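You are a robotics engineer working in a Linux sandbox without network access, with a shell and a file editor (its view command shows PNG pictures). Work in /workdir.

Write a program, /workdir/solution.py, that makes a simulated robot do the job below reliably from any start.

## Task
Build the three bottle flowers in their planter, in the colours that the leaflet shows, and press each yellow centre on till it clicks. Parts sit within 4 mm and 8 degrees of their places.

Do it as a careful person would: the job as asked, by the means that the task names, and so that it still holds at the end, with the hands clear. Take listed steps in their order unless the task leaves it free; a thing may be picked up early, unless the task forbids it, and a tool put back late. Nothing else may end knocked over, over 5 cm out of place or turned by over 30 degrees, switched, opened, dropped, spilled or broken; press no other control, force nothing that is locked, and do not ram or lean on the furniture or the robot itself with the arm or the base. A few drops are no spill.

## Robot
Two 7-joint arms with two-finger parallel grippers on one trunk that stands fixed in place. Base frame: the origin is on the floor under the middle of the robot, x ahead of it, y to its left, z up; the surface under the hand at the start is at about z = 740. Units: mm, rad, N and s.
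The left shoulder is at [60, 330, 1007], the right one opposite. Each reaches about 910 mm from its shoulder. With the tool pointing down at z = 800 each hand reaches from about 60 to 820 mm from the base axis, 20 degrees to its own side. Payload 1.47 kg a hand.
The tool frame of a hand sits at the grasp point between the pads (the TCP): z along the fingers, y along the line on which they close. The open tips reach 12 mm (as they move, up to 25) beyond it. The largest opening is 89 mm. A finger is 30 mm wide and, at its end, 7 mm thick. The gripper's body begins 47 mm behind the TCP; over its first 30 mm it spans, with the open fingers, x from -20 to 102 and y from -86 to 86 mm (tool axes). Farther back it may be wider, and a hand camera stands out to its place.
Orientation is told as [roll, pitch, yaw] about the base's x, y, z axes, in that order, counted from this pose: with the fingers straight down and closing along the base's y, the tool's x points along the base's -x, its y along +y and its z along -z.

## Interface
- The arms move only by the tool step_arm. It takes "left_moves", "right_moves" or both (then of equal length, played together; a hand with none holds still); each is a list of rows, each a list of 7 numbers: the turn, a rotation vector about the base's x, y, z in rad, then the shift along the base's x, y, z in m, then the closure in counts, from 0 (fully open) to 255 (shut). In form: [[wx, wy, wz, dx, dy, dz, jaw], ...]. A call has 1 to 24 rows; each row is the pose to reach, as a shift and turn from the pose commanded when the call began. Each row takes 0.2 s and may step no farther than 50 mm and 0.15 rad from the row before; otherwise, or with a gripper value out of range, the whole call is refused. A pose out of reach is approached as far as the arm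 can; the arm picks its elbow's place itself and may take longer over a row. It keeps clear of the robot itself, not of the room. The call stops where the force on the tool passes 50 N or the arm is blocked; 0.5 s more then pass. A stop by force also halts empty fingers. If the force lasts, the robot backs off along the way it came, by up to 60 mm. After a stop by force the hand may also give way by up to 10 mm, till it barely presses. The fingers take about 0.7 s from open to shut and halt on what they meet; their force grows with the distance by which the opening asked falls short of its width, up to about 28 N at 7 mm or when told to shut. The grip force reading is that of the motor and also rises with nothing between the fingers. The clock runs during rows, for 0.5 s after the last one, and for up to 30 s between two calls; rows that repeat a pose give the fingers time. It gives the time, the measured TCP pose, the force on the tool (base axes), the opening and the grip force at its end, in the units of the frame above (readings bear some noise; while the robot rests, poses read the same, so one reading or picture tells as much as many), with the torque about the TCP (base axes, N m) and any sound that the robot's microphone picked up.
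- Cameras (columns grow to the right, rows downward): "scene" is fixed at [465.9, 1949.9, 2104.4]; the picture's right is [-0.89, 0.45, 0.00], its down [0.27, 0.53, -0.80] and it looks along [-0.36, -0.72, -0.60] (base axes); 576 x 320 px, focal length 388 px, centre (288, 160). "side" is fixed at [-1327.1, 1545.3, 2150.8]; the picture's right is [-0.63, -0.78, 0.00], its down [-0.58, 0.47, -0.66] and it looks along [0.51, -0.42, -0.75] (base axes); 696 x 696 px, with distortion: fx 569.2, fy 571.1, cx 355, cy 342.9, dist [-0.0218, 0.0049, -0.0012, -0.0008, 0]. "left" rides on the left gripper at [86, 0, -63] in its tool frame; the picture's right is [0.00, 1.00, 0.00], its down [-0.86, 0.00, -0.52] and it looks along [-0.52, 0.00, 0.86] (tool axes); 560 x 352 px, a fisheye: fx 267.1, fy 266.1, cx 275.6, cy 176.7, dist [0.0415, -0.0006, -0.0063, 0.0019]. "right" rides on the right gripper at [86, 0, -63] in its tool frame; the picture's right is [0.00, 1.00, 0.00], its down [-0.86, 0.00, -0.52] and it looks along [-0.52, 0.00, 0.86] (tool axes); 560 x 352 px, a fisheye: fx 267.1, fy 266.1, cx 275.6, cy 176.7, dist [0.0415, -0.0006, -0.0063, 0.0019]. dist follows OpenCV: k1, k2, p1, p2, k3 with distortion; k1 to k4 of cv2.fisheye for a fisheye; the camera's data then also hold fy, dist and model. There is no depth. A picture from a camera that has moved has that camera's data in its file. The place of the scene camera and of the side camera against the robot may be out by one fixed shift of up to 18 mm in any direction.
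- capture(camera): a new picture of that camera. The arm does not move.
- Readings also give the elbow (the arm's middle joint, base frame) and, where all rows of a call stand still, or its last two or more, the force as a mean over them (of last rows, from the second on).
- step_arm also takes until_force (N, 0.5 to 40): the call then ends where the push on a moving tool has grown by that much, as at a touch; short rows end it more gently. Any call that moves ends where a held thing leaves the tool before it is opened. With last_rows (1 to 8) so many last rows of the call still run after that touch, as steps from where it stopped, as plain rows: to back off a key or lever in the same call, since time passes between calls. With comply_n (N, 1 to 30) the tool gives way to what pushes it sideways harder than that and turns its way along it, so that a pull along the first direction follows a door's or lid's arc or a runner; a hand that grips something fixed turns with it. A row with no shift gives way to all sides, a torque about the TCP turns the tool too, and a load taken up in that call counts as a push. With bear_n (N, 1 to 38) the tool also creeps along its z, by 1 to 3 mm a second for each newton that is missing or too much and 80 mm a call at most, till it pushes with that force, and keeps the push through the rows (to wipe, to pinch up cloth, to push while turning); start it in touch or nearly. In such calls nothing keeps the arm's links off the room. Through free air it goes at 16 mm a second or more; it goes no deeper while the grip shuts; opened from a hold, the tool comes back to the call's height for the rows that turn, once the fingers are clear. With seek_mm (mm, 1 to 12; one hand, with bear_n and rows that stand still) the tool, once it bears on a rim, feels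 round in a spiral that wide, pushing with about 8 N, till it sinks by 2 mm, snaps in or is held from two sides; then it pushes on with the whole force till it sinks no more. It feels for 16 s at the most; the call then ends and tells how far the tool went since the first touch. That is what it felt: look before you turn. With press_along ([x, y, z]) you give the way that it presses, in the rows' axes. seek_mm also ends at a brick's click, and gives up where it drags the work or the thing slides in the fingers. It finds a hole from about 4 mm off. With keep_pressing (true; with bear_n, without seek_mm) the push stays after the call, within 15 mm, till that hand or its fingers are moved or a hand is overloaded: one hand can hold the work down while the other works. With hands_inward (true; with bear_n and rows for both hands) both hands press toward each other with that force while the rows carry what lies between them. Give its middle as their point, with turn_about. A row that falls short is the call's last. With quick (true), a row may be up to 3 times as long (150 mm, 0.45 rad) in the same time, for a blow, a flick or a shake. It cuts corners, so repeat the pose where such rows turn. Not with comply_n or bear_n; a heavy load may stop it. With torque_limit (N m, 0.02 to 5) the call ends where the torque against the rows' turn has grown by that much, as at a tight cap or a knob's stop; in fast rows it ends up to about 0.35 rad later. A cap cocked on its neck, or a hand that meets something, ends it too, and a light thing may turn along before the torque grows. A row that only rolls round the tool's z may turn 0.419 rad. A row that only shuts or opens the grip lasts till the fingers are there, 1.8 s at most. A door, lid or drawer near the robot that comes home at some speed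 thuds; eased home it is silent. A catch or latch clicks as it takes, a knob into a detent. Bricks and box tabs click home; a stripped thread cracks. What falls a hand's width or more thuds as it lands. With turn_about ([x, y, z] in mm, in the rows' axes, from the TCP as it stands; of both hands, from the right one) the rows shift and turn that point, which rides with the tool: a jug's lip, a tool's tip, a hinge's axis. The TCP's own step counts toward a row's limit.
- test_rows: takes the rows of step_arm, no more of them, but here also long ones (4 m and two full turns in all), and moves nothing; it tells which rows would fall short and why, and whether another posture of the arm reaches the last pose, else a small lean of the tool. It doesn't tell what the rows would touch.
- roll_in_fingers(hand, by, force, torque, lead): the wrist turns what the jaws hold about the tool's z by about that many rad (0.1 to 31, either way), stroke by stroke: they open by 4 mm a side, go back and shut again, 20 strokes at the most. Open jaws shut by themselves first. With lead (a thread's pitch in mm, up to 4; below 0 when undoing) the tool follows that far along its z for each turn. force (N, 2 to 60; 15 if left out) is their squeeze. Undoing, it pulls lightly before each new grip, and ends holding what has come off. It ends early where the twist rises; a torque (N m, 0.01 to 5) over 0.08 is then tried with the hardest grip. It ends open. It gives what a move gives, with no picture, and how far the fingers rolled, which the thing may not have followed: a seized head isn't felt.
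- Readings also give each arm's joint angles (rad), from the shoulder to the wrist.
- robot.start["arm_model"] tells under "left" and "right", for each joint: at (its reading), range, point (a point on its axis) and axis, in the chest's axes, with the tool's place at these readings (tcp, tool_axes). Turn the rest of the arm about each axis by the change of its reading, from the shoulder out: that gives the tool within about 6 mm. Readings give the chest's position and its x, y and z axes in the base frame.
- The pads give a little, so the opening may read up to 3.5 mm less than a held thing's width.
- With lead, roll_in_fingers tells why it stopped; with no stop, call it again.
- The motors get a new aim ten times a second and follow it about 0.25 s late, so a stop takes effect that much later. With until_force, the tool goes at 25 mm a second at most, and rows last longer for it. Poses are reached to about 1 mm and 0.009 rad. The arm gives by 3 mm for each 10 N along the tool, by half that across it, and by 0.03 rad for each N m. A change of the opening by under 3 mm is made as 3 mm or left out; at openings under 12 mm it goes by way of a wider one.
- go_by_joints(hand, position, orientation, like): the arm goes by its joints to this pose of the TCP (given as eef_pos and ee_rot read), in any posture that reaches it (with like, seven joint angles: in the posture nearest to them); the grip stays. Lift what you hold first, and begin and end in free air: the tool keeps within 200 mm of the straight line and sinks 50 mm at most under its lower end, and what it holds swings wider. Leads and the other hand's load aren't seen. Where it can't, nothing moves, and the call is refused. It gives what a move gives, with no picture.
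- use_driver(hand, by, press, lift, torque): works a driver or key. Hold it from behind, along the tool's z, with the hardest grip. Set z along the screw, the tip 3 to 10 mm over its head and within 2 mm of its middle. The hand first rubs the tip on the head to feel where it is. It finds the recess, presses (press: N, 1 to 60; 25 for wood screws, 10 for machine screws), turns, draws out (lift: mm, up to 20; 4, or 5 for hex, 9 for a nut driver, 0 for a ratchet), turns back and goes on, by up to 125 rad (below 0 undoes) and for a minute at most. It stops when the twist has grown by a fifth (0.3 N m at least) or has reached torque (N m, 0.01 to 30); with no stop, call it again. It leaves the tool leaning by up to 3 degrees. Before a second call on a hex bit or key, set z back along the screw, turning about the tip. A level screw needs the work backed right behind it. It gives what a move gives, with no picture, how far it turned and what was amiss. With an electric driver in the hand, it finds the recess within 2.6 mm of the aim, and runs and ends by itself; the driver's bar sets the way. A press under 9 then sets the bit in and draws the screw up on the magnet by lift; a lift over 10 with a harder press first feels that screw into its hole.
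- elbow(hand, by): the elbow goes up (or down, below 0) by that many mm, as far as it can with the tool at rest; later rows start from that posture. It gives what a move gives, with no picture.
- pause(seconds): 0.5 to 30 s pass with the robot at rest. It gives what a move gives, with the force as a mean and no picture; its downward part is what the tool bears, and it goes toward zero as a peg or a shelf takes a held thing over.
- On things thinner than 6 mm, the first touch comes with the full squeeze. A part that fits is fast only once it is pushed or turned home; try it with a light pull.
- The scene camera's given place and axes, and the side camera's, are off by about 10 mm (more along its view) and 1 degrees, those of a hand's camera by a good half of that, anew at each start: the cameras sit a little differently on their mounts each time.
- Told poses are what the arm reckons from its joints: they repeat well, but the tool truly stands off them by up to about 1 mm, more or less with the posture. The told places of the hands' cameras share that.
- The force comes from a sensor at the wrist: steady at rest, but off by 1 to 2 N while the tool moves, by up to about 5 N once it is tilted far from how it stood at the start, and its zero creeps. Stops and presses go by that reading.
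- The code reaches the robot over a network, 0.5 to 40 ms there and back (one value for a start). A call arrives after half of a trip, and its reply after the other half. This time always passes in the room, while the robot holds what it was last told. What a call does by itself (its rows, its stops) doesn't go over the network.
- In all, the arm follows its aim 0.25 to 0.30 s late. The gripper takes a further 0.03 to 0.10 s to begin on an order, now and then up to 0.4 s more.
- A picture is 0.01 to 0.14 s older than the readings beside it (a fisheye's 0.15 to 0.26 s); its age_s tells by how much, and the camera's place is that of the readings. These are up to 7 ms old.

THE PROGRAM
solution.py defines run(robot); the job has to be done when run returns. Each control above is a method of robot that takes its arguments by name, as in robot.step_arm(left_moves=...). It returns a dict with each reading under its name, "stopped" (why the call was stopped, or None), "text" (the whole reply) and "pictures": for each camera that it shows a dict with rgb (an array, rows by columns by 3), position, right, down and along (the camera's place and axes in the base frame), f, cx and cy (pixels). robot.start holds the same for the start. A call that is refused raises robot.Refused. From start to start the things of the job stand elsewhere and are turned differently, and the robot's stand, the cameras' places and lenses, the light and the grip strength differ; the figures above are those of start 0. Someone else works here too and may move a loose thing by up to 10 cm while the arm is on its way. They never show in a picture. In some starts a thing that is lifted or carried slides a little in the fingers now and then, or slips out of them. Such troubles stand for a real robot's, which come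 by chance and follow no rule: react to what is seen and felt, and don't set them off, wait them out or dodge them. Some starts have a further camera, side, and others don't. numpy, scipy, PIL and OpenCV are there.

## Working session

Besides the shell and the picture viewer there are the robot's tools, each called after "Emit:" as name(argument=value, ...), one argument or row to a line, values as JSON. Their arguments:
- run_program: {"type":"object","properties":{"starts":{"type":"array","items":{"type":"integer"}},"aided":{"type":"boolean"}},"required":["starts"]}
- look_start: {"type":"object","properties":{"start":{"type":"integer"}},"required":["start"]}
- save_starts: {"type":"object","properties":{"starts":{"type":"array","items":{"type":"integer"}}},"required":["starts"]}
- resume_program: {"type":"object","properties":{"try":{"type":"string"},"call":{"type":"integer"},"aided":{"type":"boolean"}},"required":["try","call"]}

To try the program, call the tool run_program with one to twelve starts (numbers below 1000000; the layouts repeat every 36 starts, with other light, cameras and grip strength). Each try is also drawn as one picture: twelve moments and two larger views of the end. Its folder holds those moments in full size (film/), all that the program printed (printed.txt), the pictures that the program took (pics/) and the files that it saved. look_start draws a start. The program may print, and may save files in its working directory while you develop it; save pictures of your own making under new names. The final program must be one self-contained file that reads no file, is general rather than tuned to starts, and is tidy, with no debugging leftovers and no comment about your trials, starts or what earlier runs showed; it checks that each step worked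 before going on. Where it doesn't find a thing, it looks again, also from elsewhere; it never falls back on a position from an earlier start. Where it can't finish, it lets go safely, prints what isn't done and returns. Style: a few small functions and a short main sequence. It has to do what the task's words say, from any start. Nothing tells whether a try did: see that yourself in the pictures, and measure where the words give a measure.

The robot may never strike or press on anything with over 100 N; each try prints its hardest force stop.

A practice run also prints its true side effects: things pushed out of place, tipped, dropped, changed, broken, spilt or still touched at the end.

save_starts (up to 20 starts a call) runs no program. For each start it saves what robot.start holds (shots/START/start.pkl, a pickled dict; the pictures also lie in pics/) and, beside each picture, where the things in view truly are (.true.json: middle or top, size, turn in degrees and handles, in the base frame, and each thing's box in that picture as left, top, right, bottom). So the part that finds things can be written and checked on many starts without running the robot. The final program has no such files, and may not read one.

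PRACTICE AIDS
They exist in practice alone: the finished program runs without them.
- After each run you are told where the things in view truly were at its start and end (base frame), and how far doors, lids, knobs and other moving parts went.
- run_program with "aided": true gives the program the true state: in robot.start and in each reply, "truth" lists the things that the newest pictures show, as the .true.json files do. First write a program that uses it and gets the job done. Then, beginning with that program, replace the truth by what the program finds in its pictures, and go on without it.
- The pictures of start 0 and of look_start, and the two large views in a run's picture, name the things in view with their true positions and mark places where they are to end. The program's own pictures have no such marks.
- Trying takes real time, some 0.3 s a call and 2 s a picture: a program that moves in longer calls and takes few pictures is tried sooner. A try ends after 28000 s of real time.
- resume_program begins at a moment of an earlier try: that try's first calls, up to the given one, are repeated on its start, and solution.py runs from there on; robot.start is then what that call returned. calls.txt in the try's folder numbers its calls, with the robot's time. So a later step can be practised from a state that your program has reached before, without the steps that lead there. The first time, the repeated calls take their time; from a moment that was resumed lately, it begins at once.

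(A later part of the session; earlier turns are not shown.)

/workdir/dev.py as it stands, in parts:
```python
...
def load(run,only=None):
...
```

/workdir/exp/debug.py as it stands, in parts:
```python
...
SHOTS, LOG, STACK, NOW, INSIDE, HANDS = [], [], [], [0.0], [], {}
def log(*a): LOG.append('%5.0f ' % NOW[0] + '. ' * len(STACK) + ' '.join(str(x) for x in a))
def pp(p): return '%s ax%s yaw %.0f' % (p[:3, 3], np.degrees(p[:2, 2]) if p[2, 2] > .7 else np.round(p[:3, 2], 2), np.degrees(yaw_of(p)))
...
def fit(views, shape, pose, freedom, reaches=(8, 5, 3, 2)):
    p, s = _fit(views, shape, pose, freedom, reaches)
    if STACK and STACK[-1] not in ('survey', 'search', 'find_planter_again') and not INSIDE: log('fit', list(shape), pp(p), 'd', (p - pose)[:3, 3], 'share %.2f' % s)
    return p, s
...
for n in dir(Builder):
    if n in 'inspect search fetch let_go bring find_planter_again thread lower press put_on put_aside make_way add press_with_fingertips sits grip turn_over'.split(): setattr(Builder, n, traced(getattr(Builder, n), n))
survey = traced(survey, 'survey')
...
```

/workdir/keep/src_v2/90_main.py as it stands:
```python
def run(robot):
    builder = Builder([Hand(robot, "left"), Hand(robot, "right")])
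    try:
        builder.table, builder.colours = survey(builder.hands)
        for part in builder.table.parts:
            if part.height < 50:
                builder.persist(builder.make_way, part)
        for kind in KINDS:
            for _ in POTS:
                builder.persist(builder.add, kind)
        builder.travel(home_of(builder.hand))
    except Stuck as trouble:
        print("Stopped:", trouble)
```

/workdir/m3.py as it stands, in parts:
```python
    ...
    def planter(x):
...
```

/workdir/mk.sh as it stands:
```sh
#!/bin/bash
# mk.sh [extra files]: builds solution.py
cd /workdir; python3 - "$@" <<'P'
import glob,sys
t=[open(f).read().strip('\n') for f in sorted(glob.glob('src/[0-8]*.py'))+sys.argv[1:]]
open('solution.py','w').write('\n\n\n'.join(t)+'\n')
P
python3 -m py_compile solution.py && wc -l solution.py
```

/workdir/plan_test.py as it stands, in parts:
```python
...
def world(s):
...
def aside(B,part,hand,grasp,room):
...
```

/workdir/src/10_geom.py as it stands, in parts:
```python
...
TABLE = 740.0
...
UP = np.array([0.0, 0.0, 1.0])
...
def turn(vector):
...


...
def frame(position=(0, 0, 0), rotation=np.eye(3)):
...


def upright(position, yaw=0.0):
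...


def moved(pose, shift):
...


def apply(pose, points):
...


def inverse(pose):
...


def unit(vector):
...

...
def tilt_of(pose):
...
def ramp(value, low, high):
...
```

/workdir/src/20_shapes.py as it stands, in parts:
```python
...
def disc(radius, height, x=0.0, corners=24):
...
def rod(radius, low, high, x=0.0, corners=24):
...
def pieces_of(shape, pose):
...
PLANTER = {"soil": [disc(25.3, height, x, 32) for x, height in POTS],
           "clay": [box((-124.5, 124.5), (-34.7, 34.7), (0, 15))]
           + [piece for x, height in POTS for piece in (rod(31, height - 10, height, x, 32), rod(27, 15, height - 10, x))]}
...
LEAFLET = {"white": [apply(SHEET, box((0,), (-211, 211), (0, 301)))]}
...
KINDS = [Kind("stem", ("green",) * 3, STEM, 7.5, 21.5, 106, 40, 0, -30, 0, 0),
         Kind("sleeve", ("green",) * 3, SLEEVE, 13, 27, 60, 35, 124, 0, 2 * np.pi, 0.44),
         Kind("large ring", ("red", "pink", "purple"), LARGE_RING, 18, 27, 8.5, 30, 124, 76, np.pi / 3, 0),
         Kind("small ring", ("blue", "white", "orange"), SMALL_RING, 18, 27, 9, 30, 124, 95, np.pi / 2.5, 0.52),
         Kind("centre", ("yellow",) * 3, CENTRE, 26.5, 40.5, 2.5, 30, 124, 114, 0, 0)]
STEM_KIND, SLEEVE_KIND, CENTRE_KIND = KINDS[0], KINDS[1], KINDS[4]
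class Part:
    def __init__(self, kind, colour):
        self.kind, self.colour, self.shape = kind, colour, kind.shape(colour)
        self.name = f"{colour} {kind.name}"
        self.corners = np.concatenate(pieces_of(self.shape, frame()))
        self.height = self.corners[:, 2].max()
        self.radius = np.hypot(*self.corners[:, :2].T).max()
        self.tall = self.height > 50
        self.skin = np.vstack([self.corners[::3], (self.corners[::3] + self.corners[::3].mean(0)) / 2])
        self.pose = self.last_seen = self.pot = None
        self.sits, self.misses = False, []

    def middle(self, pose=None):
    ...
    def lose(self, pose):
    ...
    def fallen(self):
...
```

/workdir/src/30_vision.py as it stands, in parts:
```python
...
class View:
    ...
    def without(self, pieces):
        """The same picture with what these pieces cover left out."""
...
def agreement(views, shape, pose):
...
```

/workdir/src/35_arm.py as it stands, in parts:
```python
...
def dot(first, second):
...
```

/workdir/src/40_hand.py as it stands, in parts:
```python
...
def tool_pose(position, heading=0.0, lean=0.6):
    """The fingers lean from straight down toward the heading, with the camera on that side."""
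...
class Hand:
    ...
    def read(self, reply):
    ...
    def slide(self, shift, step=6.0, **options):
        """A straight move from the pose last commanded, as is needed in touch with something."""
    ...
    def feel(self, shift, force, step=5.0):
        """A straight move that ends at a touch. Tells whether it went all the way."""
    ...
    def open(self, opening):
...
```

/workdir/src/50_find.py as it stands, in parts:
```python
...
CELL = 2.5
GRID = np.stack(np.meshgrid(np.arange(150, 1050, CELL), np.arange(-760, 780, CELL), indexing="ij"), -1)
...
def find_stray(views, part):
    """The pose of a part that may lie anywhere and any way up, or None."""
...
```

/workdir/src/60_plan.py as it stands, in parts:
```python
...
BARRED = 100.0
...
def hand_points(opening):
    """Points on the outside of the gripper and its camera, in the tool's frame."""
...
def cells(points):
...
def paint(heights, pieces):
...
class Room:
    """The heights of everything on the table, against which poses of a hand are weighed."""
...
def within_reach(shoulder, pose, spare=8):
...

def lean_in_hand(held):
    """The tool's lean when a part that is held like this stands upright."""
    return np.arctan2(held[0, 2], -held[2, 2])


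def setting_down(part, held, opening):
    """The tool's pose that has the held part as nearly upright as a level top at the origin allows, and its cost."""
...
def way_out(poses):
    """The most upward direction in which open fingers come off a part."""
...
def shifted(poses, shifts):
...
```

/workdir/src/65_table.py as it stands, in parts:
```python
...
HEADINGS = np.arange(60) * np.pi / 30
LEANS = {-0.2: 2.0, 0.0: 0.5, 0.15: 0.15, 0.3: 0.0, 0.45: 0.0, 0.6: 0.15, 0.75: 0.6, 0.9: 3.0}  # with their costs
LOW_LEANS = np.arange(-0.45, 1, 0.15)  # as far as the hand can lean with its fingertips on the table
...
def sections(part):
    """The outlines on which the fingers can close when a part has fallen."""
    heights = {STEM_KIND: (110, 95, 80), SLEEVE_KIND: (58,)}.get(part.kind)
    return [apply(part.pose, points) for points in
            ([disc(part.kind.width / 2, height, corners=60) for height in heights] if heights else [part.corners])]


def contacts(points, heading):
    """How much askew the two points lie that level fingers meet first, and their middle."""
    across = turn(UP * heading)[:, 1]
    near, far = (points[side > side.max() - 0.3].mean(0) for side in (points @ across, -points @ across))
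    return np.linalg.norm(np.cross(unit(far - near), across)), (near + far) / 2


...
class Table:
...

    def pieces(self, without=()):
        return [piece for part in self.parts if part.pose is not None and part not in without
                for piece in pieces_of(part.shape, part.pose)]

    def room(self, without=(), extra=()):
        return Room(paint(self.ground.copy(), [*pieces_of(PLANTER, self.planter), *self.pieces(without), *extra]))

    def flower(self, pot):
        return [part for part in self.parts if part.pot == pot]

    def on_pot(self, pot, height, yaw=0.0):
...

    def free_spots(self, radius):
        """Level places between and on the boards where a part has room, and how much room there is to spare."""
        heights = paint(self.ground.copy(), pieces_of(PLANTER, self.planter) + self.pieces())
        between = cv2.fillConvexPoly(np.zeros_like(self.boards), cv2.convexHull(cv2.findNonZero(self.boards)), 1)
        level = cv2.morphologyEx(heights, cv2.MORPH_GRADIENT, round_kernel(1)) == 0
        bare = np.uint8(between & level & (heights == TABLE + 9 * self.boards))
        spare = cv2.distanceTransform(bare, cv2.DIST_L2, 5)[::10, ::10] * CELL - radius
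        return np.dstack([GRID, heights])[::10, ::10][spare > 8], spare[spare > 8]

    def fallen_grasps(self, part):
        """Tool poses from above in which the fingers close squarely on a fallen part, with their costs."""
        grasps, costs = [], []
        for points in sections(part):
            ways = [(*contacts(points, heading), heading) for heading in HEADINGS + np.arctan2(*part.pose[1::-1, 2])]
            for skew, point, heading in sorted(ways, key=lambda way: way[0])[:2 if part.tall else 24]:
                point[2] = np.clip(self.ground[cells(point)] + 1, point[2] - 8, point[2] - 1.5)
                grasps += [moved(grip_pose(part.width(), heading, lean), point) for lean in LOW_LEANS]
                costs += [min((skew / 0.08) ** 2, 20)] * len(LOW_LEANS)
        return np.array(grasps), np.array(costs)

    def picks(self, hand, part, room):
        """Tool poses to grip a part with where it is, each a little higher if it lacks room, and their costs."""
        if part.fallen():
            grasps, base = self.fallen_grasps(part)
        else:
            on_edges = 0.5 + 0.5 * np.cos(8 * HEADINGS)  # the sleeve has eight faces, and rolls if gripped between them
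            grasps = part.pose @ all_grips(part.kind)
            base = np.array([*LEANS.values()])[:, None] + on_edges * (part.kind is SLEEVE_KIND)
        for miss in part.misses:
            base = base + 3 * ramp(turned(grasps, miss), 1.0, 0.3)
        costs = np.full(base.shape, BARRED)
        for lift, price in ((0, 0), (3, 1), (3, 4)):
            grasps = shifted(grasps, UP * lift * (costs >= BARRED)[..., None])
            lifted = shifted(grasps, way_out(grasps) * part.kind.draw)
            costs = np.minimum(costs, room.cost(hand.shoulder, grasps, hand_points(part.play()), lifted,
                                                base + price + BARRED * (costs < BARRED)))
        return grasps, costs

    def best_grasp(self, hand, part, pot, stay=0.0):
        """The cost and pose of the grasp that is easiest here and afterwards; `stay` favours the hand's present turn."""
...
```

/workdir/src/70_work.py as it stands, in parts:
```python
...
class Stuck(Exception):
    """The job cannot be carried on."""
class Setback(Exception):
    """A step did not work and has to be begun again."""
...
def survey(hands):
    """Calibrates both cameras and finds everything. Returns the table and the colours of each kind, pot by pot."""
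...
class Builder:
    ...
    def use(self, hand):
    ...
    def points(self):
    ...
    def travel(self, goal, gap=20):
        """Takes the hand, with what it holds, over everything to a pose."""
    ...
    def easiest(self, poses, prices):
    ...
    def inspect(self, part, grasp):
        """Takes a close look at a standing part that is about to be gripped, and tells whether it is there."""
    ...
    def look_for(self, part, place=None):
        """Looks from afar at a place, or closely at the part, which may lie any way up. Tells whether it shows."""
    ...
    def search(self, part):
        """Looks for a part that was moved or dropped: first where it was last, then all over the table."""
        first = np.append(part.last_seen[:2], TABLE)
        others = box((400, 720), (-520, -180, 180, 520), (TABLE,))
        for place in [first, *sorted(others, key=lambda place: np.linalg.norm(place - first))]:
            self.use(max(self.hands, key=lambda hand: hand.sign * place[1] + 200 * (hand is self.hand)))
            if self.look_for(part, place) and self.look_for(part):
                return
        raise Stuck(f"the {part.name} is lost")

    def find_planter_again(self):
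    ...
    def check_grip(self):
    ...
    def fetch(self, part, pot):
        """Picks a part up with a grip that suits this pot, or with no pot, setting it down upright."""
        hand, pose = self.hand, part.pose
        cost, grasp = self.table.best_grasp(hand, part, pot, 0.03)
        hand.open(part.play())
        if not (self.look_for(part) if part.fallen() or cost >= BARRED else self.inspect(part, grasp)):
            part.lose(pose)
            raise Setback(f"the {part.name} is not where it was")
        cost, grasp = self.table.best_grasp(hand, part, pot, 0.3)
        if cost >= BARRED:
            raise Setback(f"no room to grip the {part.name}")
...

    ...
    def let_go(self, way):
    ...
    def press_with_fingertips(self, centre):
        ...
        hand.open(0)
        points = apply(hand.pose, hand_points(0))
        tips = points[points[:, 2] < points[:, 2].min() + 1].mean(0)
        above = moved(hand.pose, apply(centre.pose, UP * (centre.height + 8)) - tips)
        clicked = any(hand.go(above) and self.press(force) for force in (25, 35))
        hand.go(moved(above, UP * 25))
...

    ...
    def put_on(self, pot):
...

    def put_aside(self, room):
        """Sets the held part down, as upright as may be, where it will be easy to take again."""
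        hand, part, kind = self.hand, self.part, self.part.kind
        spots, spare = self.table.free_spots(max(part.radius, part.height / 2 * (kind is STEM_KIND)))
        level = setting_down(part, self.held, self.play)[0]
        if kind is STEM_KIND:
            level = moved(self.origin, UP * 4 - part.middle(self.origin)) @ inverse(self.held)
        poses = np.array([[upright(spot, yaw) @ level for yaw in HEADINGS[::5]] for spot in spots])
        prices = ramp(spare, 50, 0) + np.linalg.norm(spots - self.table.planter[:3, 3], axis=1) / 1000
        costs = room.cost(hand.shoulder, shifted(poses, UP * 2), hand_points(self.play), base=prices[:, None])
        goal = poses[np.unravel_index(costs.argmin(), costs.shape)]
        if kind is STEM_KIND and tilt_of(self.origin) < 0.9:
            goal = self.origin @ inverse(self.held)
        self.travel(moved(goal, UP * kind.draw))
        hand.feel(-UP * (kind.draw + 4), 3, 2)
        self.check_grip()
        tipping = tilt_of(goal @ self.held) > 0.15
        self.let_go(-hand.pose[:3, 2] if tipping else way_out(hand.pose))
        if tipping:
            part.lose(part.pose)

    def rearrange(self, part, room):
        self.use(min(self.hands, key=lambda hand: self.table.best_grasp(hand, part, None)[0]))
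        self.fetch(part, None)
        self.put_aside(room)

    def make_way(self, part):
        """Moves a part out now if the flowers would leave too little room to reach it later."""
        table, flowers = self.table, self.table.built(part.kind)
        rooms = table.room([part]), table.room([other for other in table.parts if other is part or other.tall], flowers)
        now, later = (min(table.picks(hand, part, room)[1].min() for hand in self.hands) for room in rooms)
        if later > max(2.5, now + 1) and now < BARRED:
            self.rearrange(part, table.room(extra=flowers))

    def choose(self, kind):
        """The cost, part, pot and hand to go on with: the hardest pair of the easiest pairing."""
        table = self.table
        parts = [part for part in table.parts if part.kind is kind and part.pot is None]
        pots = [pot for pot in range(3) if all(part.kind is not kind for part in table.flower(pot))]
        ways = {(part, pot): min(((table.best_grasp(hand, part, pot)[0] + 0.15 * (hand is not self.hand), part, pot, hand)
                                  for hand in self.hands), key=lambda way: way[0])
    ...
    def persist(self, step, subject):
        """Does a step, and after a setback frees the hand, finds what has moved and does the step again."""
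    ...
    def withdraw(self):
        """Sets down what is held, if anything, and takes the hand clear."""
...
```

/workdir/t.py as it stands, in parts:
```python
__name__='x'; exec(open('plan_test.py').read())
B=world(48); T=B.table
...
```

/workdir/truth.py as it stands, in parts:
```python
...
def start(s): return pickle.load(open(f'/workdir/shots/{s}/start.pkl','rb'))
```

```bash
cd /workdir && python3 - <<'P'
def sub(f,a,b):
    t=open(f).read(); assert t.count(a)==1,(f,a,t.count(a)); open(f,'w').write(t.replace(a,b))
sub('src/65_table.py','''LEANS = {-0.2: 2.0, 0.0: 0.5, 0.15: 0.15, 0.3: 0.0, 0.45: 0.0, 0.6: 0.15, 0.75: 0.6, 0.9: 3.0}  # with their costs''','''LEANS = {-0.55: 4, -0.35: 3, -0.2: 2, 0: 0.5, 0.15: 0.15, 0.3: 0, 0.45: 0, 0.6: 0.15, 0.75: 0.6, 0.9: 3}  # and costs''')
P
python3 plan_test.py 48; cat > fall_test.py <<'P'
__name__='x'; exec(open('plan_test.py').read())
rng=np.random.default_rng(int(sys.argv[2])); K=KINDS[int(sys.argv[1])]; res=[]
def drop(T,part,start):
    Hh=paint(T.ground.copy(),pieces_of(PLANTER,T.planter)+T.pieces([part]))
    while 1:
        t=rng.random()**2; xy=start[:2]*(1-t)+T.planter[:2,3]*t+rng.normal(0,50,2)
        way=turn(UP*rng.uniform(0,7))@(turn([np.pi/2,0,0]) if part.tall or (K is CENTRE_KIND and rng.random()<.5) else turn([np.pi-(.21 if K.period and rng.random()<.7 else 0),0,0]))
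        pose=frame([*xy,0],way)@frame(-UP*part.height/2); c=apply(pose,np.vstack([part.corners,rod(3,0,1)+UP*part.height/2]+[disc(4,h) for h in np.arange(0,part.height,8)]))
        g=Hh[cells(c)]
        if g.max()<750 and g.max()==g.min() and 300<xy[0]<850: return moved(pose,UP*(g.max()-c[:,2].min()))
for s in (48,40,42,45,49,51,52,53,55,37,38,41,43,44,46):
  for rep in range(2):
    B=world(s); T=B.table; n=rng.integers(3)
    for k in KINDS[:KINDS.index(K)+1]:
        ps=[p for p in T.parts if p.kind is k]
        for pot,p in enumerate(ps):
            if k is K and pot==n: part=p; break
            p.pot=pot; p.pose=T.on_pot(pot,k.seat,k.yaw)
    part.pose=drop(T,part,part.pose[:3,3]); o=f'{s}:{part.middle()[:2].round().astype(int)}'
    if K is STEM_KIND:
        c,g,h,pot=min(((*T.best_grasp(h,part,pot),h,pot) for h in B.hands for pot in range(n,3)),key=lambda w:w[0]); o+=f' {h.side[0]}{c:.1f} lean{lean_in_hand(inverse(g)@part.pose):.2f}'
        if c>8: o+=' pick %.1f yaw%.0f'%(min(T.best_grasp(h,part,None)[0] for h in B.hands),np.degrees(np.arctan2(*part.pose[1::-1,2])))
    else:
        c,g,h=min(((*T.best_grasp(h,part,None),h) for h in B.hands),key=lambda w:w[0]); c2,goal,held=aside(B,part,h,g,T.room([part]))
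        o+=f' {h.side[0]}{c:.1f} down{c2:.1f} tilt{tilt_of(goal@held):.2f} drop{(apply(goal@held,part.corners)[:,2].min()-T.ground[cells(part.middle(goal@held))]):.0f}'
    res.append(o)
print(K.name,' | '.join(res))
P
(python3 fall_test.py 0 1; python3 fall_test.py 1 1) > v/o1.txt 2>&1 & (python3 fall_test.py 3 1; python3 fall_test.py 4 1) > v/o2.txt 2>&1; wait; cat v/o1.txt v/o2.txt
```

```text
48 r0.2 r0.0 r0.0 r0.2 r0.2 r0.1 l0.4 r0.2 l0.2 r0.6 r0.2 r0.1 r4.2 r1.5 l1.2 30s
stem 48:[ 545 -332] r0.0 lean0.64 | 48:[ 652 -246] r0.3 lean1.11 | 40:[ 576 -322] r5.7 lean-0.51 | 40:[ 648 -170] r6.0 lean1.89 | 42:[ 616 -371] l100.1 lean0.76 pick 100.0 yaw-173 | 42:[ 571 -210] r0.6 lean0.91 | 45:[ 425 -296] l100.0 lean0.90 pick 100.0 yaw-73 | 45:[ 550 -270] r1.8 lean0.74 | 49:[ 469 -164] l0.0 lean0.73 | 49:[ 668 -390] r0.1 lean0.78 | 51:[ 402 -359] l100.0 lean1.00 pick 100.0 yaw-73 | 51:[ 341 -285] r0.9 lean0.50 | 52:[ 530 -233] r1.7 lean1.00 | 52:[ 460 -248] l1.6 lean0.94 | 53:[ 544 -344] r0.3 lean1.16 | 53:[ 437 -356] r0.4 lean0.74 | 55:[ 559 -245] l100.0 lean0.64 pick 100.0 yaw-87 | 55:[ 796 -256] r1.1 lean-1.09 | 37:[ 503 -412] r0.2 lean-1.59 | 37:[ 508 -241] l4.7 lean0.97 | 38:[733   8] l100.2 lean0.89 pick 100.0 yaw-106 | 38:[620  -2] l6.5 lean1.82 | 41:[ 473 -346] r100.0 lean0.74 pick 100.0 yaw-68 | 41:[ 342 -472] r0.0 lean0.76 | 43:[ 685 -205] r4.8 lean0.56 | 43:[ 660 -185] r1.7 lean1.15 | 44:[ 392 -217] r0.1 lean0.46 | 44:[ 673 -473] r0.0 lean1.06 | 46:[ 597 -298] r0.7 lean0.07 | 46:[ 692 -332] r1.2 lean-0.83
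sleeve 48:[ 556 -356] r1.7 down1.2 tilt0.00 drop10 | 48:[ 596 -417] r2.4 down0.9 tilt0.00 drop11 | 40:[ 570 -298] r1.9 down1.2 tilt0.00 drop10 | 40:[ 609 -319] l101.7 down1.2 tilt0.00 drop10 | 42:[ 485 -113] l1.7 down1.1 tilt0.00 drop10 | 42:[ 715 -290] r2.0 down1.2 tilt0.00 drop11 | 45:[469 -98] r1.9 down1.1 tilt0.00 drop10 | 45:[ 452 -249] r2.0 down1.0 tilt0.00 drop10 | 49:[ 509 -156] r1.7 down1.5 tilt0.00 drop10 | 49:[ 390 -185] r1.7 down1.2 tilt0.00 drop10 | 51:[ 302 -379] r3.7 down1.0 tilt0.00 drop10 | 51:[ 403 -311] r2.0 down1.2 tilt0.00 drop10 | 52:[ 570 -199] r1.7 down1.5 tilt0.00 drop10 | 52:[ 540 -196] r1.3 down1.6 tilt0.00 drop0 | 53:[ 475 -326] r1.7 down1.3 tilt0.00 drop10 | 53:[ 497 -160] l2.6 down1.1 tilt0.00 drop11 | 55:[ 492 -221] r2.0 down1.4 tilt0.00 drop10 | 55:[ 783 -325] r1.8 down1.4 tilt0.00 drop11 | 37:[ 584 -166] r1.9 down0.9 tilt0.00 drop11 | 37:[ 535 -228] r2.1 down1.3 tilt0.00 drop11 | 38:[ 618 -273] r3.0 down2.1 tilt0.00 drop10 | 38:[ 715 -226] r1.7 down2.6 tilt0.00 drop10 | 41:[ 512 -282] r1.7 down1.3 tilt0.00 drop10 | 41:[ 441 -354] r6.0 down1.1 tilt0.00 drop11 | 43:[ 689 -198] r1.7 down1.7 tilt0.00 drop11 | 43:[ 707 -221] r10.0 down1.5 tilt0.00 drop10 | 44:[ 527 -410] r2.0 down1.4 tilt0.00 drop11 | 44:[ 590 -329] r1.7 down1.4 tilt0.00 drop10 | 46:[ 547 -204] r2.0 down1.3 tilt0.00 drop10 | 46:[ 756 -367] l101.7 down1.8 tilt0.00 drop10
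small ring 48:[576 102] l7.8 down1.1 tilt1.62 drop-0 | 48:[602  31] l8.4 down1.1 tilt1.74 drop1 | 40:[611 312] l5.6 down1.0 tilt1.32 drop1 | 40:[667 479] l6.4 down1.0 tilt1.47 drop0 | 42:[681  93] l106.1 down1.1 tilt1.53 drop0 | 42:[557 278] l6.5 down1.1 tilt1.53 drop0 | 45:[353 268] l6.5 down1.3 tilt1.53 drop0 | 45:[484 211] r6.7 down1.4 tilt1.53 drop-0 | 49:[563 347] l6.1 down1.5 tilt1.53 drop0 | 49:[542 390] l6.2 down1.6 tilt1.53 drop0 | 51:[568 207] r6.5 down1.7 tilt1.32 drop1 | 51:[385 210] r5.9 down1.6 tilt1.32 drop1 | 52:[442 489] l6.9 down1.6 tilt1.32 drop1 | 52:[513 433] l5.5 down1.6 tilt1.32 drop1 | 53:[569 125] l5.8 down1.3 tilt1.32 drop1 | 53:[632 -49] l106.1 down1.2 tilt1.53 drop0 | 55:[680 413] l5.5 down1.5 tilt1.32 drop1 | 55:[651 266] l7.5 down1.4 tilt1.39 drop0 | 37:[496 277] l5.8 down1.5 tilt1.32 drop1 | 37:[646  25] l105.3 down1.4 tilt1.32 drop0 | 38:[822 187] l14.2 down1.3 tilt1.88 drop0 | 38:[793  51] l105.3 down1.3 tilt1.32 drop0 | 41:[727 187] l8.3 down1.4 tilt1.60 drop0 | 41:[751 216] l6.6 down1.5 tilt1.53 drop0 | 43:[798 173] l7.7 down0.7 tilt1.63 drop0 | 43:[573 101] l8.1 down1.3 tilt1.73 drop0 | 44:[536 238] l5.8 down1.4 tilt1.32 drop1 | 44:[ 646 -167] r9.4 down1.2 tilt1.88 drop0 | 46:[780  57] l6.8 down0.6 tilt1.56 drop0 | 46:[633 279] l5.5 down1.3 tilt1.32 drop1
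centre 48:[ 442 -304] r7.8 down0.1 tilt1.69 drop0 | 48:[ 311 -390] r7.5 down1.1 tilt1.60 drop7 | 40:[ 597 -354] r7.8 down0.8 tilt1.60 drop7 | 40:[ 603 -223] l7.4 down0.1 tilt1.69 drop0 | 42:[569 -76] l9.1 down0.1 tilt1.69 drop0 | 42:[570 -83] l9.2 down0.1 tilt1.69 drop0 | 45:[667 -50] r7.5 down0.2 tilt1.69 drop0 | 45:[636 -12] r3.7 down1.1 tilt0.20 drop11 | 49:[ 517 -188] r2.2 down0.2 tilt0.35 drop0 | 49:[ 631 -100] r5.4 down0.2 tilt0.67 drop0 | 51:[ 395 -555] r4.1 down0.8 tilt0.35 drop5 | 51:[ 352 -464] l106.8 down0.3 tilt1.69 drop0 | 52:[309  35] r2.3 down0.8 tilt0.06 drop13 | 52:[396  28] l7.5 down1.3 tilt1.60 drop7 | 53:[ 612 -261] l106.8 down0.1 tilt1.69 drop0 | 53:[ 627 -246] r13.9 down0.7 tilt1.30 drop2 | 55:[549 -67] l106.8 down0.2 tilt1.69 drop0 | 55:[440 -27] r7.5 down0.8 tilt1.60 drop7 | 37:[ 553 -215] r7.8 down0.9 tilt1.60 drop7 | 37:[ 611 -279] r7.8 down0.9 tilt1.60 drop7 | 38:[ 766 -304] r9.3 down1.0 tilt1.90 drop3 | 38:[ 570 -411] r7.5 down0.4 tilt1.69 drop0 | 41:[ 697 -141] r8.9 down0.2 tilt1.69 drop0 | 41:[ 601 -343] r7.5 down1.1 tilt1.60 drop7 | 43:[558 -18] l7.1 down0.7 tilt1.24 drop4 | 43:[ 408 -184] l7.4 down0.3 tilt1.69 drop0 | 44:[ 667 -235] l106.8 down0.3 tilt1.69 drop0 | 44:[ 670 -331] r9.2 down0.2 tilt1.78 drop1 | 46:[477  -8] r2.2 down0.2 tilt0.35 drop0 | 46:[540 -35] l11.2 down0.8 tilt0.00 drop68
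```

```bash
cd /workdir && cat > t.py <<'P'
__name__='x'; exec(open('plan_test.py').read())
B=world(48); T=B.table
part=[p for p in T.parts if p.kind is SLEEVE_KIND][0]; part.pose=frame((500,-250,758),turn([np.pi/2,0,0]))
G,c=T.fallen_grasps(part)
for g in G[:10]:
    held=inverse(g)@part.pose; lv,cost=setting_down(part,held,27); P=apply(lv,hand_points(27))
    print('%.2f'%lean_in_hand(held),'cost %.2f'%cost,(lv@held)[:3,3],hand_points(27)[P[:,2].argmin()],P[:,2].min())
P
python3 t.py
```

```text
0.65 cost 0.42 [ 0.   0.  10.5] [-16.   -67.5  -64.48] 1.0
0.77 cost 0.42 [ 0.   0.  10.5] [-16.   -67.5  -72.24] 1.0
0.88 cost 0.42 [ 0.   0.  10.5] [-16.   -67.5  -25.67] 1.0
1.00 cost 0.42 [ 0.   0.  10.5] [-16.   -67.5  -25.67] 1.0
1.11 cost 0.42 [ 0.   0.  10.5] [-16.   -67.5  -33.43] 1.0
1.22 cost 0.42 [ 0.   0.  10.5] [-16.   -67.5  -41.19] 1.0
1.33 cost 0.45 [-0.   0.  10.5] [-16.   -67.5  -56.71] 1.0
1.44 cost 0.56 [-0.   0.  10.5] [-16.   -67.5  -56.71] 1.0
1.55 cost 0.67 [-0.   0.  10.5] [-16.   -67.5  -56.71] 1.0
1.65 cost 0.77 [-0.   0.  10.5] [-16.   -67.5  -56.71] 1.0
```

```bash
cd /workdir && python3 - <<'P'
def sub(f,a,b):
    t=open(f).read(); assert t.count(a)==1,(f,a,t.count(a)); open(f,'w').write(t.replace(a,b))
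f='src/65_table.py'
sub(f,'''def contacts(points, heading):
    """How much askew the two points lie that level fingers meet first, and their middle."""
    across = turn(UP * heading)[:, 1]
    near, far = (points[side > side.max() - 0.3].mean(0) for side in (points @ across, -points @ across))
    return np.linalg.norm(np.cross(unit(far - near), across)), (near + far) / 2
''','''def contacts(points, axis, heading):
    """How much askew level fingers meet an outline round this axis, and the middle between where they meet it."""
    across = turn(UP * heading)[:, 1]
    near, far = (points[side > side.max() - 0.3].mean(0) for side in (points @ across, -points @ across))
    return max(np.linalg.norm(np.cross(unit(far - near), across)), abs(axis @ across)), (near + far) / 2
''')
sub(f,'''        grasps, costs = [], []
''','''        grasps, costs, axis = [], [], part.pose[:3, 2]
''')
sub(f,'''[(*contacts(points, heading), heading) for heading in HEADINGS + np.arctan2(*part.pose[1::-1, 2])]''','''[(*contacts(points, axis, heading), heading) for heading in HEADINGS + np.arctan2(axis[1], axis[0])]''')
sub(f,'(110, 95, 80)','(110, 95, 130, 80, 145, 50, 20)')
sub(f,'((0, 0), (3, 1), (3, 4))','((0, 0), (3, 1), (3, 4), (3, 12))')
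P
(python3 fall_test.py 0 1; python3 fall_test.py 1 1) > v/o1.txt 2>&1 & (python3 fall_test.py 2 1; python3 fall_test.py 4 1) > v/o2.txt 2>&1; wait; cat v/o1.txt v/o2.txt | sed -E 's/\[ */[/g; s/ +/ /g; s/ drop-?[01] / /g'
```

```text
stem 48:[545 -332] r0.6 lean1.12 | 48:[652 -246] r0.3 lean-1.42 | 40:[576 -322] r1.7 lean1.12 | 40:[648 -170] r13.7 lean1.57 pick 12.2 yaw8 | 42:[616 -371] l100.0 lean-1.12 pick 100.0 yaw-173 | 42:[571 -210] r0.7 lean1.27 | 45:[425 -296] r5.1 lean1.42 | 45:[550 -270] r2.0 lean1.72 | 49:[469 -164] r0.2 lean-1.57 | 49:[668 -390] r0.0 lean-1.42 | 51:[402 -359] r5.8 lean1.57 | 51:[341 -285] r0.9 lean1.12 | 52:[530 -233] l100.0 lean-1.12 pick 0.3 yaw-71 | 52:[460 -248] l0.0 lean-1.42 | 53:[544 -344] r0.9 lean1.27 | 53:[437 -356] r0.5 lean1.27 | 55:[559 -245] r7.9 lean1.57 | 55:[796 -256] r0.8 lean-0.97 | 37:[503 -412] r0.8 lean1.12 | 37:[508 -241] l0.0 lean-1.42 | 38:[733 8] l100.0 lean-0.82 pick 100.0 yaw-106 | 38:[620 -2] l100.0 lean-0.82 pick 100.0 yaw-87 | 41:[473 -346] l100.0 lean-0.97 pick 0.3 yaw-68 | 41:[342 -472] r0.5 lean1.12 | 43:[685 -205] r5.3 lean-1.27 | 43:[660 -185] r1.4 lean1.57 | 44:[392 -217] l0.4 lean-1.57 | 44:[673 -473] r0.3 lean-1.72 | 46:[597 -298] r0.2 lean-1.57 | 46:[692 -332] r0.2 lean-1.27
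sleeve 48:[556 -356] r0.7 down1.2 tilt0.00 | 48:[596 -417] r0.3 down1.2 tilt0.00 | 40:[570 -298] r1.3 down0.5 tilt0.00 | 40:[609 -319] l100.0 down1.1 tilt0.00 | 42:[485 -113] r0.0 down1.3 tilt0.00 | 42:[715 -290] l100.0 down1.2 tilt0.00 | 45:[469 -98] l0.3 down1.5 tilt0.00 | 45:[452 -249] r0.3 down1.6 tilt0.00 | 49:[509 -156] l1.7 down0.9 tilt0.18 | 49:[390 -185] r0.0 down1.4 tilt0.00 | 51:[302 -379] l100.0 down1.6 tilt0.00 | 51:[403 -311] r0.0 down1.6 tilt0.00 | 52:[570 -199] r0.3 down1.5 tilt0.00 | 52:[540 -196] r1.3 down1.6 tilt0.00 | 53:[475 -326] r0.0 down1.5 tilt0.00 | 53:[497 -160] l100.0 down0.6 tilt0.00 | 55:[492 -221] r3.2 down1.8 tilt0.42 | 55:[783 -325] r3.0 down1.8 tilt0.57 | 37:[584 -166] r5.2 down1.7 tilt0.72 | 37:[535 -228] r0.3 down1.7 tilt0.00 | 38:[618 -273] l100.0 down0.8 tilt0.00 | 38:[715 -226] r1.5 down1.8 tilt0.27 | 41:[512 -282] l1.0 down0.8 tilt0.00 | 41:[441 -354] l100.0 down1.4 tilt0.00 | 43:[689 -198] r1.0 down1.6 tilt0.12 | 43:[707 -221] l100.0 down0.9 tilt0.00 | 44:[527 -410] r1.1 down0.7 tilt0.00 | 44:[590 -329] r0.0 down1.7 tilt0.00 | 46:[547 -204] l2.4 down1.4 tilt0.00 | 46:[756 -367] r3.2 down1.7 tilt0.27 drop0
large ring 48:[433 220] l5.8 down1.3 tilt1.46 | 48:[384 114] l6.6 down1.3 tilt1.32 | 40:[583 10] r6.0 down1.3 tilt1.32 | 40:[588 248] r6.1 down0.6 tilt1.35 | 42:[470 584] l5.3 down1.3 tilt1.32 | 42:[703 -8] l105.3 down1.3 tilt1.32 | 45:[696 145] l14.0 down1.4 tilt1.74 | 45:[814 301] l11.4 down1.3 tilt1.39 | 49:[688 330] l6.5 down1.8 tilt1.46 | 49:[331 531] l5.3 down1.8 tilt1.32 | 51:[642 304] l5.3 down1.7 tilt1.32 | 51:[604 308] l5.3 down1.7 tilt1.32 | 52:[737 545] l5.7 down1.5 tilt1.32 | 52:[425 92] r6.6 down2.0 tilt1.46 | 53:[810 245] l7.5 down0.7 tilt1.77 | 53:[559 195] l6.0 down1.7 tilt1.32 | 55:[524 285] l6.0 down1.9 tilt1.46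 | 55:[587 383] l5.8 down1.9 tilt1.46 | 37:[343 341] r6.8 down0.8 tilt1.35 | 37:[547 340] l7.6 down1.6 tilt1.34 | 38:[589 24] l6.3 down1.7 tilt1.46 | 38:[760 636] l5.8 down1.0 tilt1.35 | 41:[499 189] r6.0 down2.1 tilt1.46 | 41:[332 58] l5.8 down1.5 tilt1.40 | 43:[592 361] l5.6 down1.6 tilt1.32 | 43:[570 99] l8.8 down1.8 tilt1.34 | 44:[456 207] l5.6 down1.5 tilt1.32 | 44:[679 188] l6.7 down0.8 tilt1.35 | 46:[692 -15] l105.3 down1.5 tilt1.32 | 46:[552 190] l7.4 down1.4 tilt1.34 drop0
centre 48:[442 -304] r7.8 down0.1 tilt1.69 | 48:[311 -390] r7.5 down1.1 tilt1.60 drop7 | 40:[597 -354] r7.8 down0.8 tilt1.60 drop7 | 40:[603 -223] l7.4 down0.1 tilt1.69 | 42:[569 -76] l9.1 down0.1 tilt1.69 | 42:[570 -83] l9.2 down0.1 tilt1.69 | 45:[667 -50] r7.5 down0.2 tilt1.69 | 45:[636 -12] r3.7 down1.1 tilt0.20 drop11 | 49:[517 -188] r2.2 down0.2 tilt0.35 | 49:[631 -100] r5.4 down0.2 tilt0.67 | 51:[395 -555] r4.1 down0.8 tilt0.35 drop5 | 51:[352 -464] l106.8 down0.3 tilt1.69 | 52:[309 35] r2.3 down0.8 tilt0.06 drop13 | 52:[396 28] l7.5 down1.3 tilt1.60 drop7 | 53:[612 -261] r20.0 down0.1 tilt1.69 | 53:[627 -246] r26.3 down0.7 tilt1.30 drop2 | 55:[549 -67] l106.8 down0.2 tilt1.69 | 55:[440 -27] r7.5 down0.8 tilt1.60 drop7 | 37:[553 -215] r7.8 down0.9 tilt1.60 drop7 | 37:[611 -279] r7.8 down0.9 tilt1.60 drop7 | 38:[766 -304] r9.3 down1.0 tilt1.90 drop3 | 38:[570 -411] r7.5 down0.4 tilt1.69 | 41:[697 -141] r8.9 down0.2 tilt1.69 | 41:[601 -343] r7.5 down1.1 tilt1.60 drop7 | 43:[558 -18] l18.6 down0.9 tilt1.34 | 43:[408 -184] l7.4 down0.3 tilt1.69 | 44:[667 -235] r25.0 down0.2 tilt1.93 | 44:[670 -331] r9.2 down0.2 tilt1.78 | 46:[477 -8] r2.2 down0.2 tilt0.35 | 46:[540 -35] l101.1 down0.3 tilt0.25 drop1
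```

```bash
cd /workdir && python3 - <<'P'
def sub(f,a,b):
    t=open(f).read(); assert t.count(a)==1,(f,a,t.count(a)); open(f,'w').write(t.replace(a,b))
def between(f,a,z,b):
    t=open(f).read(); assert t.count(a)==1 and t.count(z)==1,(f,a,z); open(f,'w').write(t[:t.index(a)]+b+t[t.index(z):])
f='src/65_table.py'
sub(f,'SLEEVE_KIND: (58,)','SLEEVE_KIND: (58, 68, 50)')
sub(f,'''
    def pieces(self''','''        self.between = cv2.fillConvexPoly(0 * self.boards, cv2.convexHull(cv2.findNonZero(self.boards)), 1)

    def pieces(self''')
between(f,'    def room(self','    def flower(','''    def heights(self, without=(), extra=()):
        return paint(self.ground.copy(), [*pieces_of(PLANTER, self.planter), *self.pieces(without), *extra])

    def room(self, without=(), extra=()):
        return Room(self.heights(without, extra))

''')
between(f,'    def free_spots(','    def fallen_grasps(','''    def resting_place(self, hand, part, held, level, room):
        """The easiest tool pose that is `level` over a free place between or on the boards."""
        heights, resting = self.heights(), level @ held
        bare = self.between & (heights == TABLE + 9 * self.boards) & (cv2.dilate(heights, None) == cv2.erode(heights, None))
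        size = np.hypot(*apply(resting, part.corners)[:, :2].T).max()
        spare = cv2.distanceTransform(np.uint8(bare), cv2.DIST_L2, 5)[::10, ::10] * CELL - size
        spots, spare = np.dstack([GRID, heights])[::10, ::10][spare > 0], spare[spare > 0]
        places = np.array([[upright(spot, yaw) for yaw in HEADINGS[::5]] for spot in spots])
        prices = (2 * ramp(spare, 60, 0) ** 2 + np.linalg.norm(spots - self.planter[:3, 3], axis=1) / 1000)[:, None]
        if part.tall and tilt_of(resting) > 1:  # it is easiest to take again with its foot pointing out and aside
            prices = prices + 3 * abs(dot((places @ resting)[..., :3, 2], unit(spots - hand.shoulder)[:, None])[..., 0] + 0.4)
        costs = room.cost(hand.shoulder, shifted(places @ level, UP * 2), hand_points(part.kind.play), base=prices)
        return places[np.unravel_index(costs.argmin(), costs.shape)] @ level

    def best_drag(self, hand, part):
        """The cost, tool pose and shift with which shut fingertips on top of a part draw it into the open."""
        heights, room, skin = self.heights([part]), self.room([part]), apply(part.pose, part.skin)
        clutter = cv2.GaussianBlur(np.clip(heights - skin[:, 2].min(), 0, 60) + 15 * (1 - self.between), (0, 0), 25 / CELL)
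        top = part.middle() + UP * (part.kind.width if part.tall else part.height) / 2
        tools = np.array([touching(tool_pose(top, heading, lean), top) for heading in HEADINGS[::3] for lean in (0, 0.3, 0.6)])
        ways = []
        for shift in np.vstack([disc(length, 0, corners=12) for length in (45, 90)]):
            steps = shift * np.linspace(0, 1, 7)[:, None]
            caught = np.clip(heights[cells(skin + steps[:, None])] - skin[:, 2] - 3, 0, 10).mean(1)
            costs = np.max([room.cost(hand.shoulder, shifted(tools, step + UP * 2), hand_points(0)) for step in steps[::2]], 0)
            cost = costs.min() + 20 * (caught.max() - caught[0]) + clutter[cells(skin + shift)].mean()
            ways.append((cost, tools[costs.argmin()], shift))
        return min(ways, key=lambda way: way[0])

''')
f='src/60_plan.py'
sub(f,'''def lean_in_hand(''','''def touching(pose, point):
    """The tool's pose, shifted so that the lowest part of its shut fingertips is at this point."""
    points = apply(pose, hand_points(0))
    return moved(pose, point - points[points[:, 2] < points[:, 2].min() + 1].mean(0))


def lean_in_hand(''')
f='src/70_work.py'
sub(f,'''        points = apply(hand.pose, hand_points(0))
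        tips = points[points[:, 2] < points[:, 2].min() + 1].mean(0)
        above = moved(hand.pose, apply(centre.pose, UP * (centre.height + 8)) - tips)
''','''        above = touching(hand.pose, apply(centre.pose, UP * (centre.height + 8)))
''')
between(f,'    def put_aside(','    def make_way(','''    def put_aside(self, room):
        """Sets the held part down, as upright as may be, where it will be easy to take again."""
        hand, part, held = self.hand, self.part, self.held
        level = setting_down(part, held, self.play)[0]
        if part.kind is STEM_KIND or part.tall and tilt_of(level @ held) > 0.08:
            level = moved(self.origin, UP * part.kind.width / 2 - part.middle(self.origin)) @ inverse(held)
        racked = part.kind is STEM_KIND and tilt_of(self.origin) < 0.05
        goal = self.origin @ inverse(held) if racked else self.table.resting_place(hand, part, held, level, room)
        self.travel(moved(goal, UP * part.kind.draw))
        hand.feel(-UP * (part.kind.draw + 4), 3, 2)
        self.check_grip()
        tipping = tilt_of(goal @ held) > 0.08
        self.let_go(-hand.pose[:3, 2] if tipping else way_out(hand.pose))
        if tipping:
            part.lose(part.pose)

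    def drag(self, part):
        """Draws a part that cannot be gripped where it lies into the open."""
        (cost, tool, shift), hand = min(((self.table.best_drag(hand, part), hand) for hand in self.hands),
                                        key=lambda way: way[0][0])
        if cost >= BARRED:
            raise Stuck(f"the {part.name} is out of reach")
        self.use(hand)
        hand.open(0)
        self.travel(moved(tool, UP * 20), 5)
        if not hand.feel(-UP * 30, 3, 1.5):
            hand.slide(-UP * 2)
            hand.feel(shift, 12)
        part.lose(moved(part.pose, shift))
        hand.slide(UP * 50)

    def rearrange(self, part, room):
        """Makes a part easier to put on: takes it up and sets it down elsewhere, or failing that, drags it."""
        def cost(hand):
            return self.table.best_grasp(hand, part, None)[0]

        hand = min(self.hands, key=cost)
        if cost(hand) < BARRED:
            self.use(hand)
            self.fetch(part, None)
            self.put_aside(room)
        elif part.studied:
            self.drag(part)
        else:
            part.lose(part.pose)

''')
sub(f,'''        if not (self.look_for(part) if part.fallen() or cost >= BARRED else self.inspect(part, grasp)):''','''        if not (self.look_for(part) if part.fallen() else self.inspect(part, grasp)):''')
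sub(f,'''            if self.look_for(part, place) and self.look_for(part):
                return
''','''            if self.look_for(part, place) and self.look_for(part):
                part.studied = True
                return
''')
sub('src/20_shapes.py','self.sits, self.misses = False, []','self.sits, self.studied, self.misses = False, False, []')
P
cat > exp/drop.py <<'P'
# test: drops one part of each kind and recovers it
def forced_drop(B, part, flip, rng):
    h = B.hand; start = h.pose
    target = B.table.planter[:3, 3]; way = unit((target - start[:3, 3]) * (1, 1, 0)) * rng.uniform(0, 110)
    if flip:
        p = np.append(start[:2, 3] + way[:2], TABLE + 130)
        poses = [tool_pose(p + UP * z, hd, lean) for z in (0, 40, 80) for hd in HEADINGS[::2] for lean in (-1.65,)]
        B.travel(B.easiest(poses, 0.02 * np.arange(len(poses))))
    else:
        B.travel(within_reach(h.shoulder, moved(start, way + UP * rng.uniform(110, 170))))
    log('DROP', part.name, pp(h.pose @ B.held)); h.open(60); h.open(0)
    try: B.check_grip()
    except Setback: pass

def _run(robot):
    hands = [Hand(robot, "left"), Hand(robot, "right")]
    B = Builder(hands, *survey(hands)); T = B.table; rng = np.random.default_rng(int(abs(T.planter[0, 3] * 100)))
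    for kind in [KINDS[k] for k in TEST_KINDS]:
        try:
            cost, part, pot, hand = B.choose(kind); B.use(hand); B.fetch(part, pot)
            forced_drop(B, part, not part.tall, rng); t0 = NOW[0]
            def step(part):
                if part.fallen() or min(T.best_grasp(h, part, None)[0] for h in hands) >= BARRED:
                    print('  %s is at' % part.name, part.middle(), 'tilt %.2f' % tilt_of(part.pose))
                    B.rearrange(part, T.room([part])); raise Setback('again')
            def stem(part):
                print('  %s is at' % part.name, part.middle(), 'tilt %.2f' % tilt_of(part.pose))
                cost, pot, hand = min(((T.best_grasp(h, part, pot)[0], pot, h) for h in hands for pot in range(3)), key=lambda w: w[0])
                if cost >= BARRED: B.rearrange(part, T.room([part])); raise Setback('again')
                B.use(hand); B.fetch(part, pot); print('  lean %.2f' % lean_in_hand(B.held)); B.put_on(pot)
            B.persist(stem if kind is STEM_KIND else step, part)
            print('DONE %s %.0f-%.0f' % (part.name, t0, NOW[0]), part.middle(), 'tilt %.2f' % tilt_of(part.pose))
        except (Stuck, Setback) as e:
            print('FAILED', kind.name, e, NOW[0])
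            for p in T.parts:
                if p.pose is None: p.pose = upright((900, 700, 740))
            B.part = None; B.hand.open(60)
    B.withdraw()
TEST_KINDS = (0, 1, 2, 3, 4)
P
sed -i "s/'inspect search fetch/'look_for drag rearrange inspect search fetch/; s/not in ('survey', 'search', 'find_planter_again')/not in ('survey', 'search', 'find_planter_again')/" exp/debug.py
cat > t.py <<'P'
exec(open('dev.py').read()); import time
for r,kind,col in (('014_start40',3,'orange'),('014_start51',1,'green'),('014_start45',0,'green')):
    planter,leaflet,wood,ps=pickle.load(open(f'v/t{r[-2:]}.pkl','rb'))
    V=load(r); i=[k for k,v in enumerate(V) if 'search' in v.name][0]; V=[v.without(pieces_of(LEAFLET,leaflet)) for v in V[i:i+4]]
    part=Part(KINDS[kind],col); t=time.time(); p=find_stray(V,part); print(r,len(V),None if p is None else (part.middle(p),tilt_of(p),agreement(V,part.shape,p)),time.time()-t)
P
python3 t.py; ./mk.sh src/90_main.py exp/debug.py exp/drop.py
```

```text
014_start40 4 (array([607.21, 194.19, 759.9 ]), np.float64(3.1393589552917596), np.float64(0.7733669109229362)) 15.38131332397461
014_start51 2 (array([ 387.97, -117.23,  849.42]), np.float64(0.023428229937964264), np.float64(0.6750486809119842)) 14.161536455154419
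014_start45 2 None 2.2706263065338135
1684 solution.py
```

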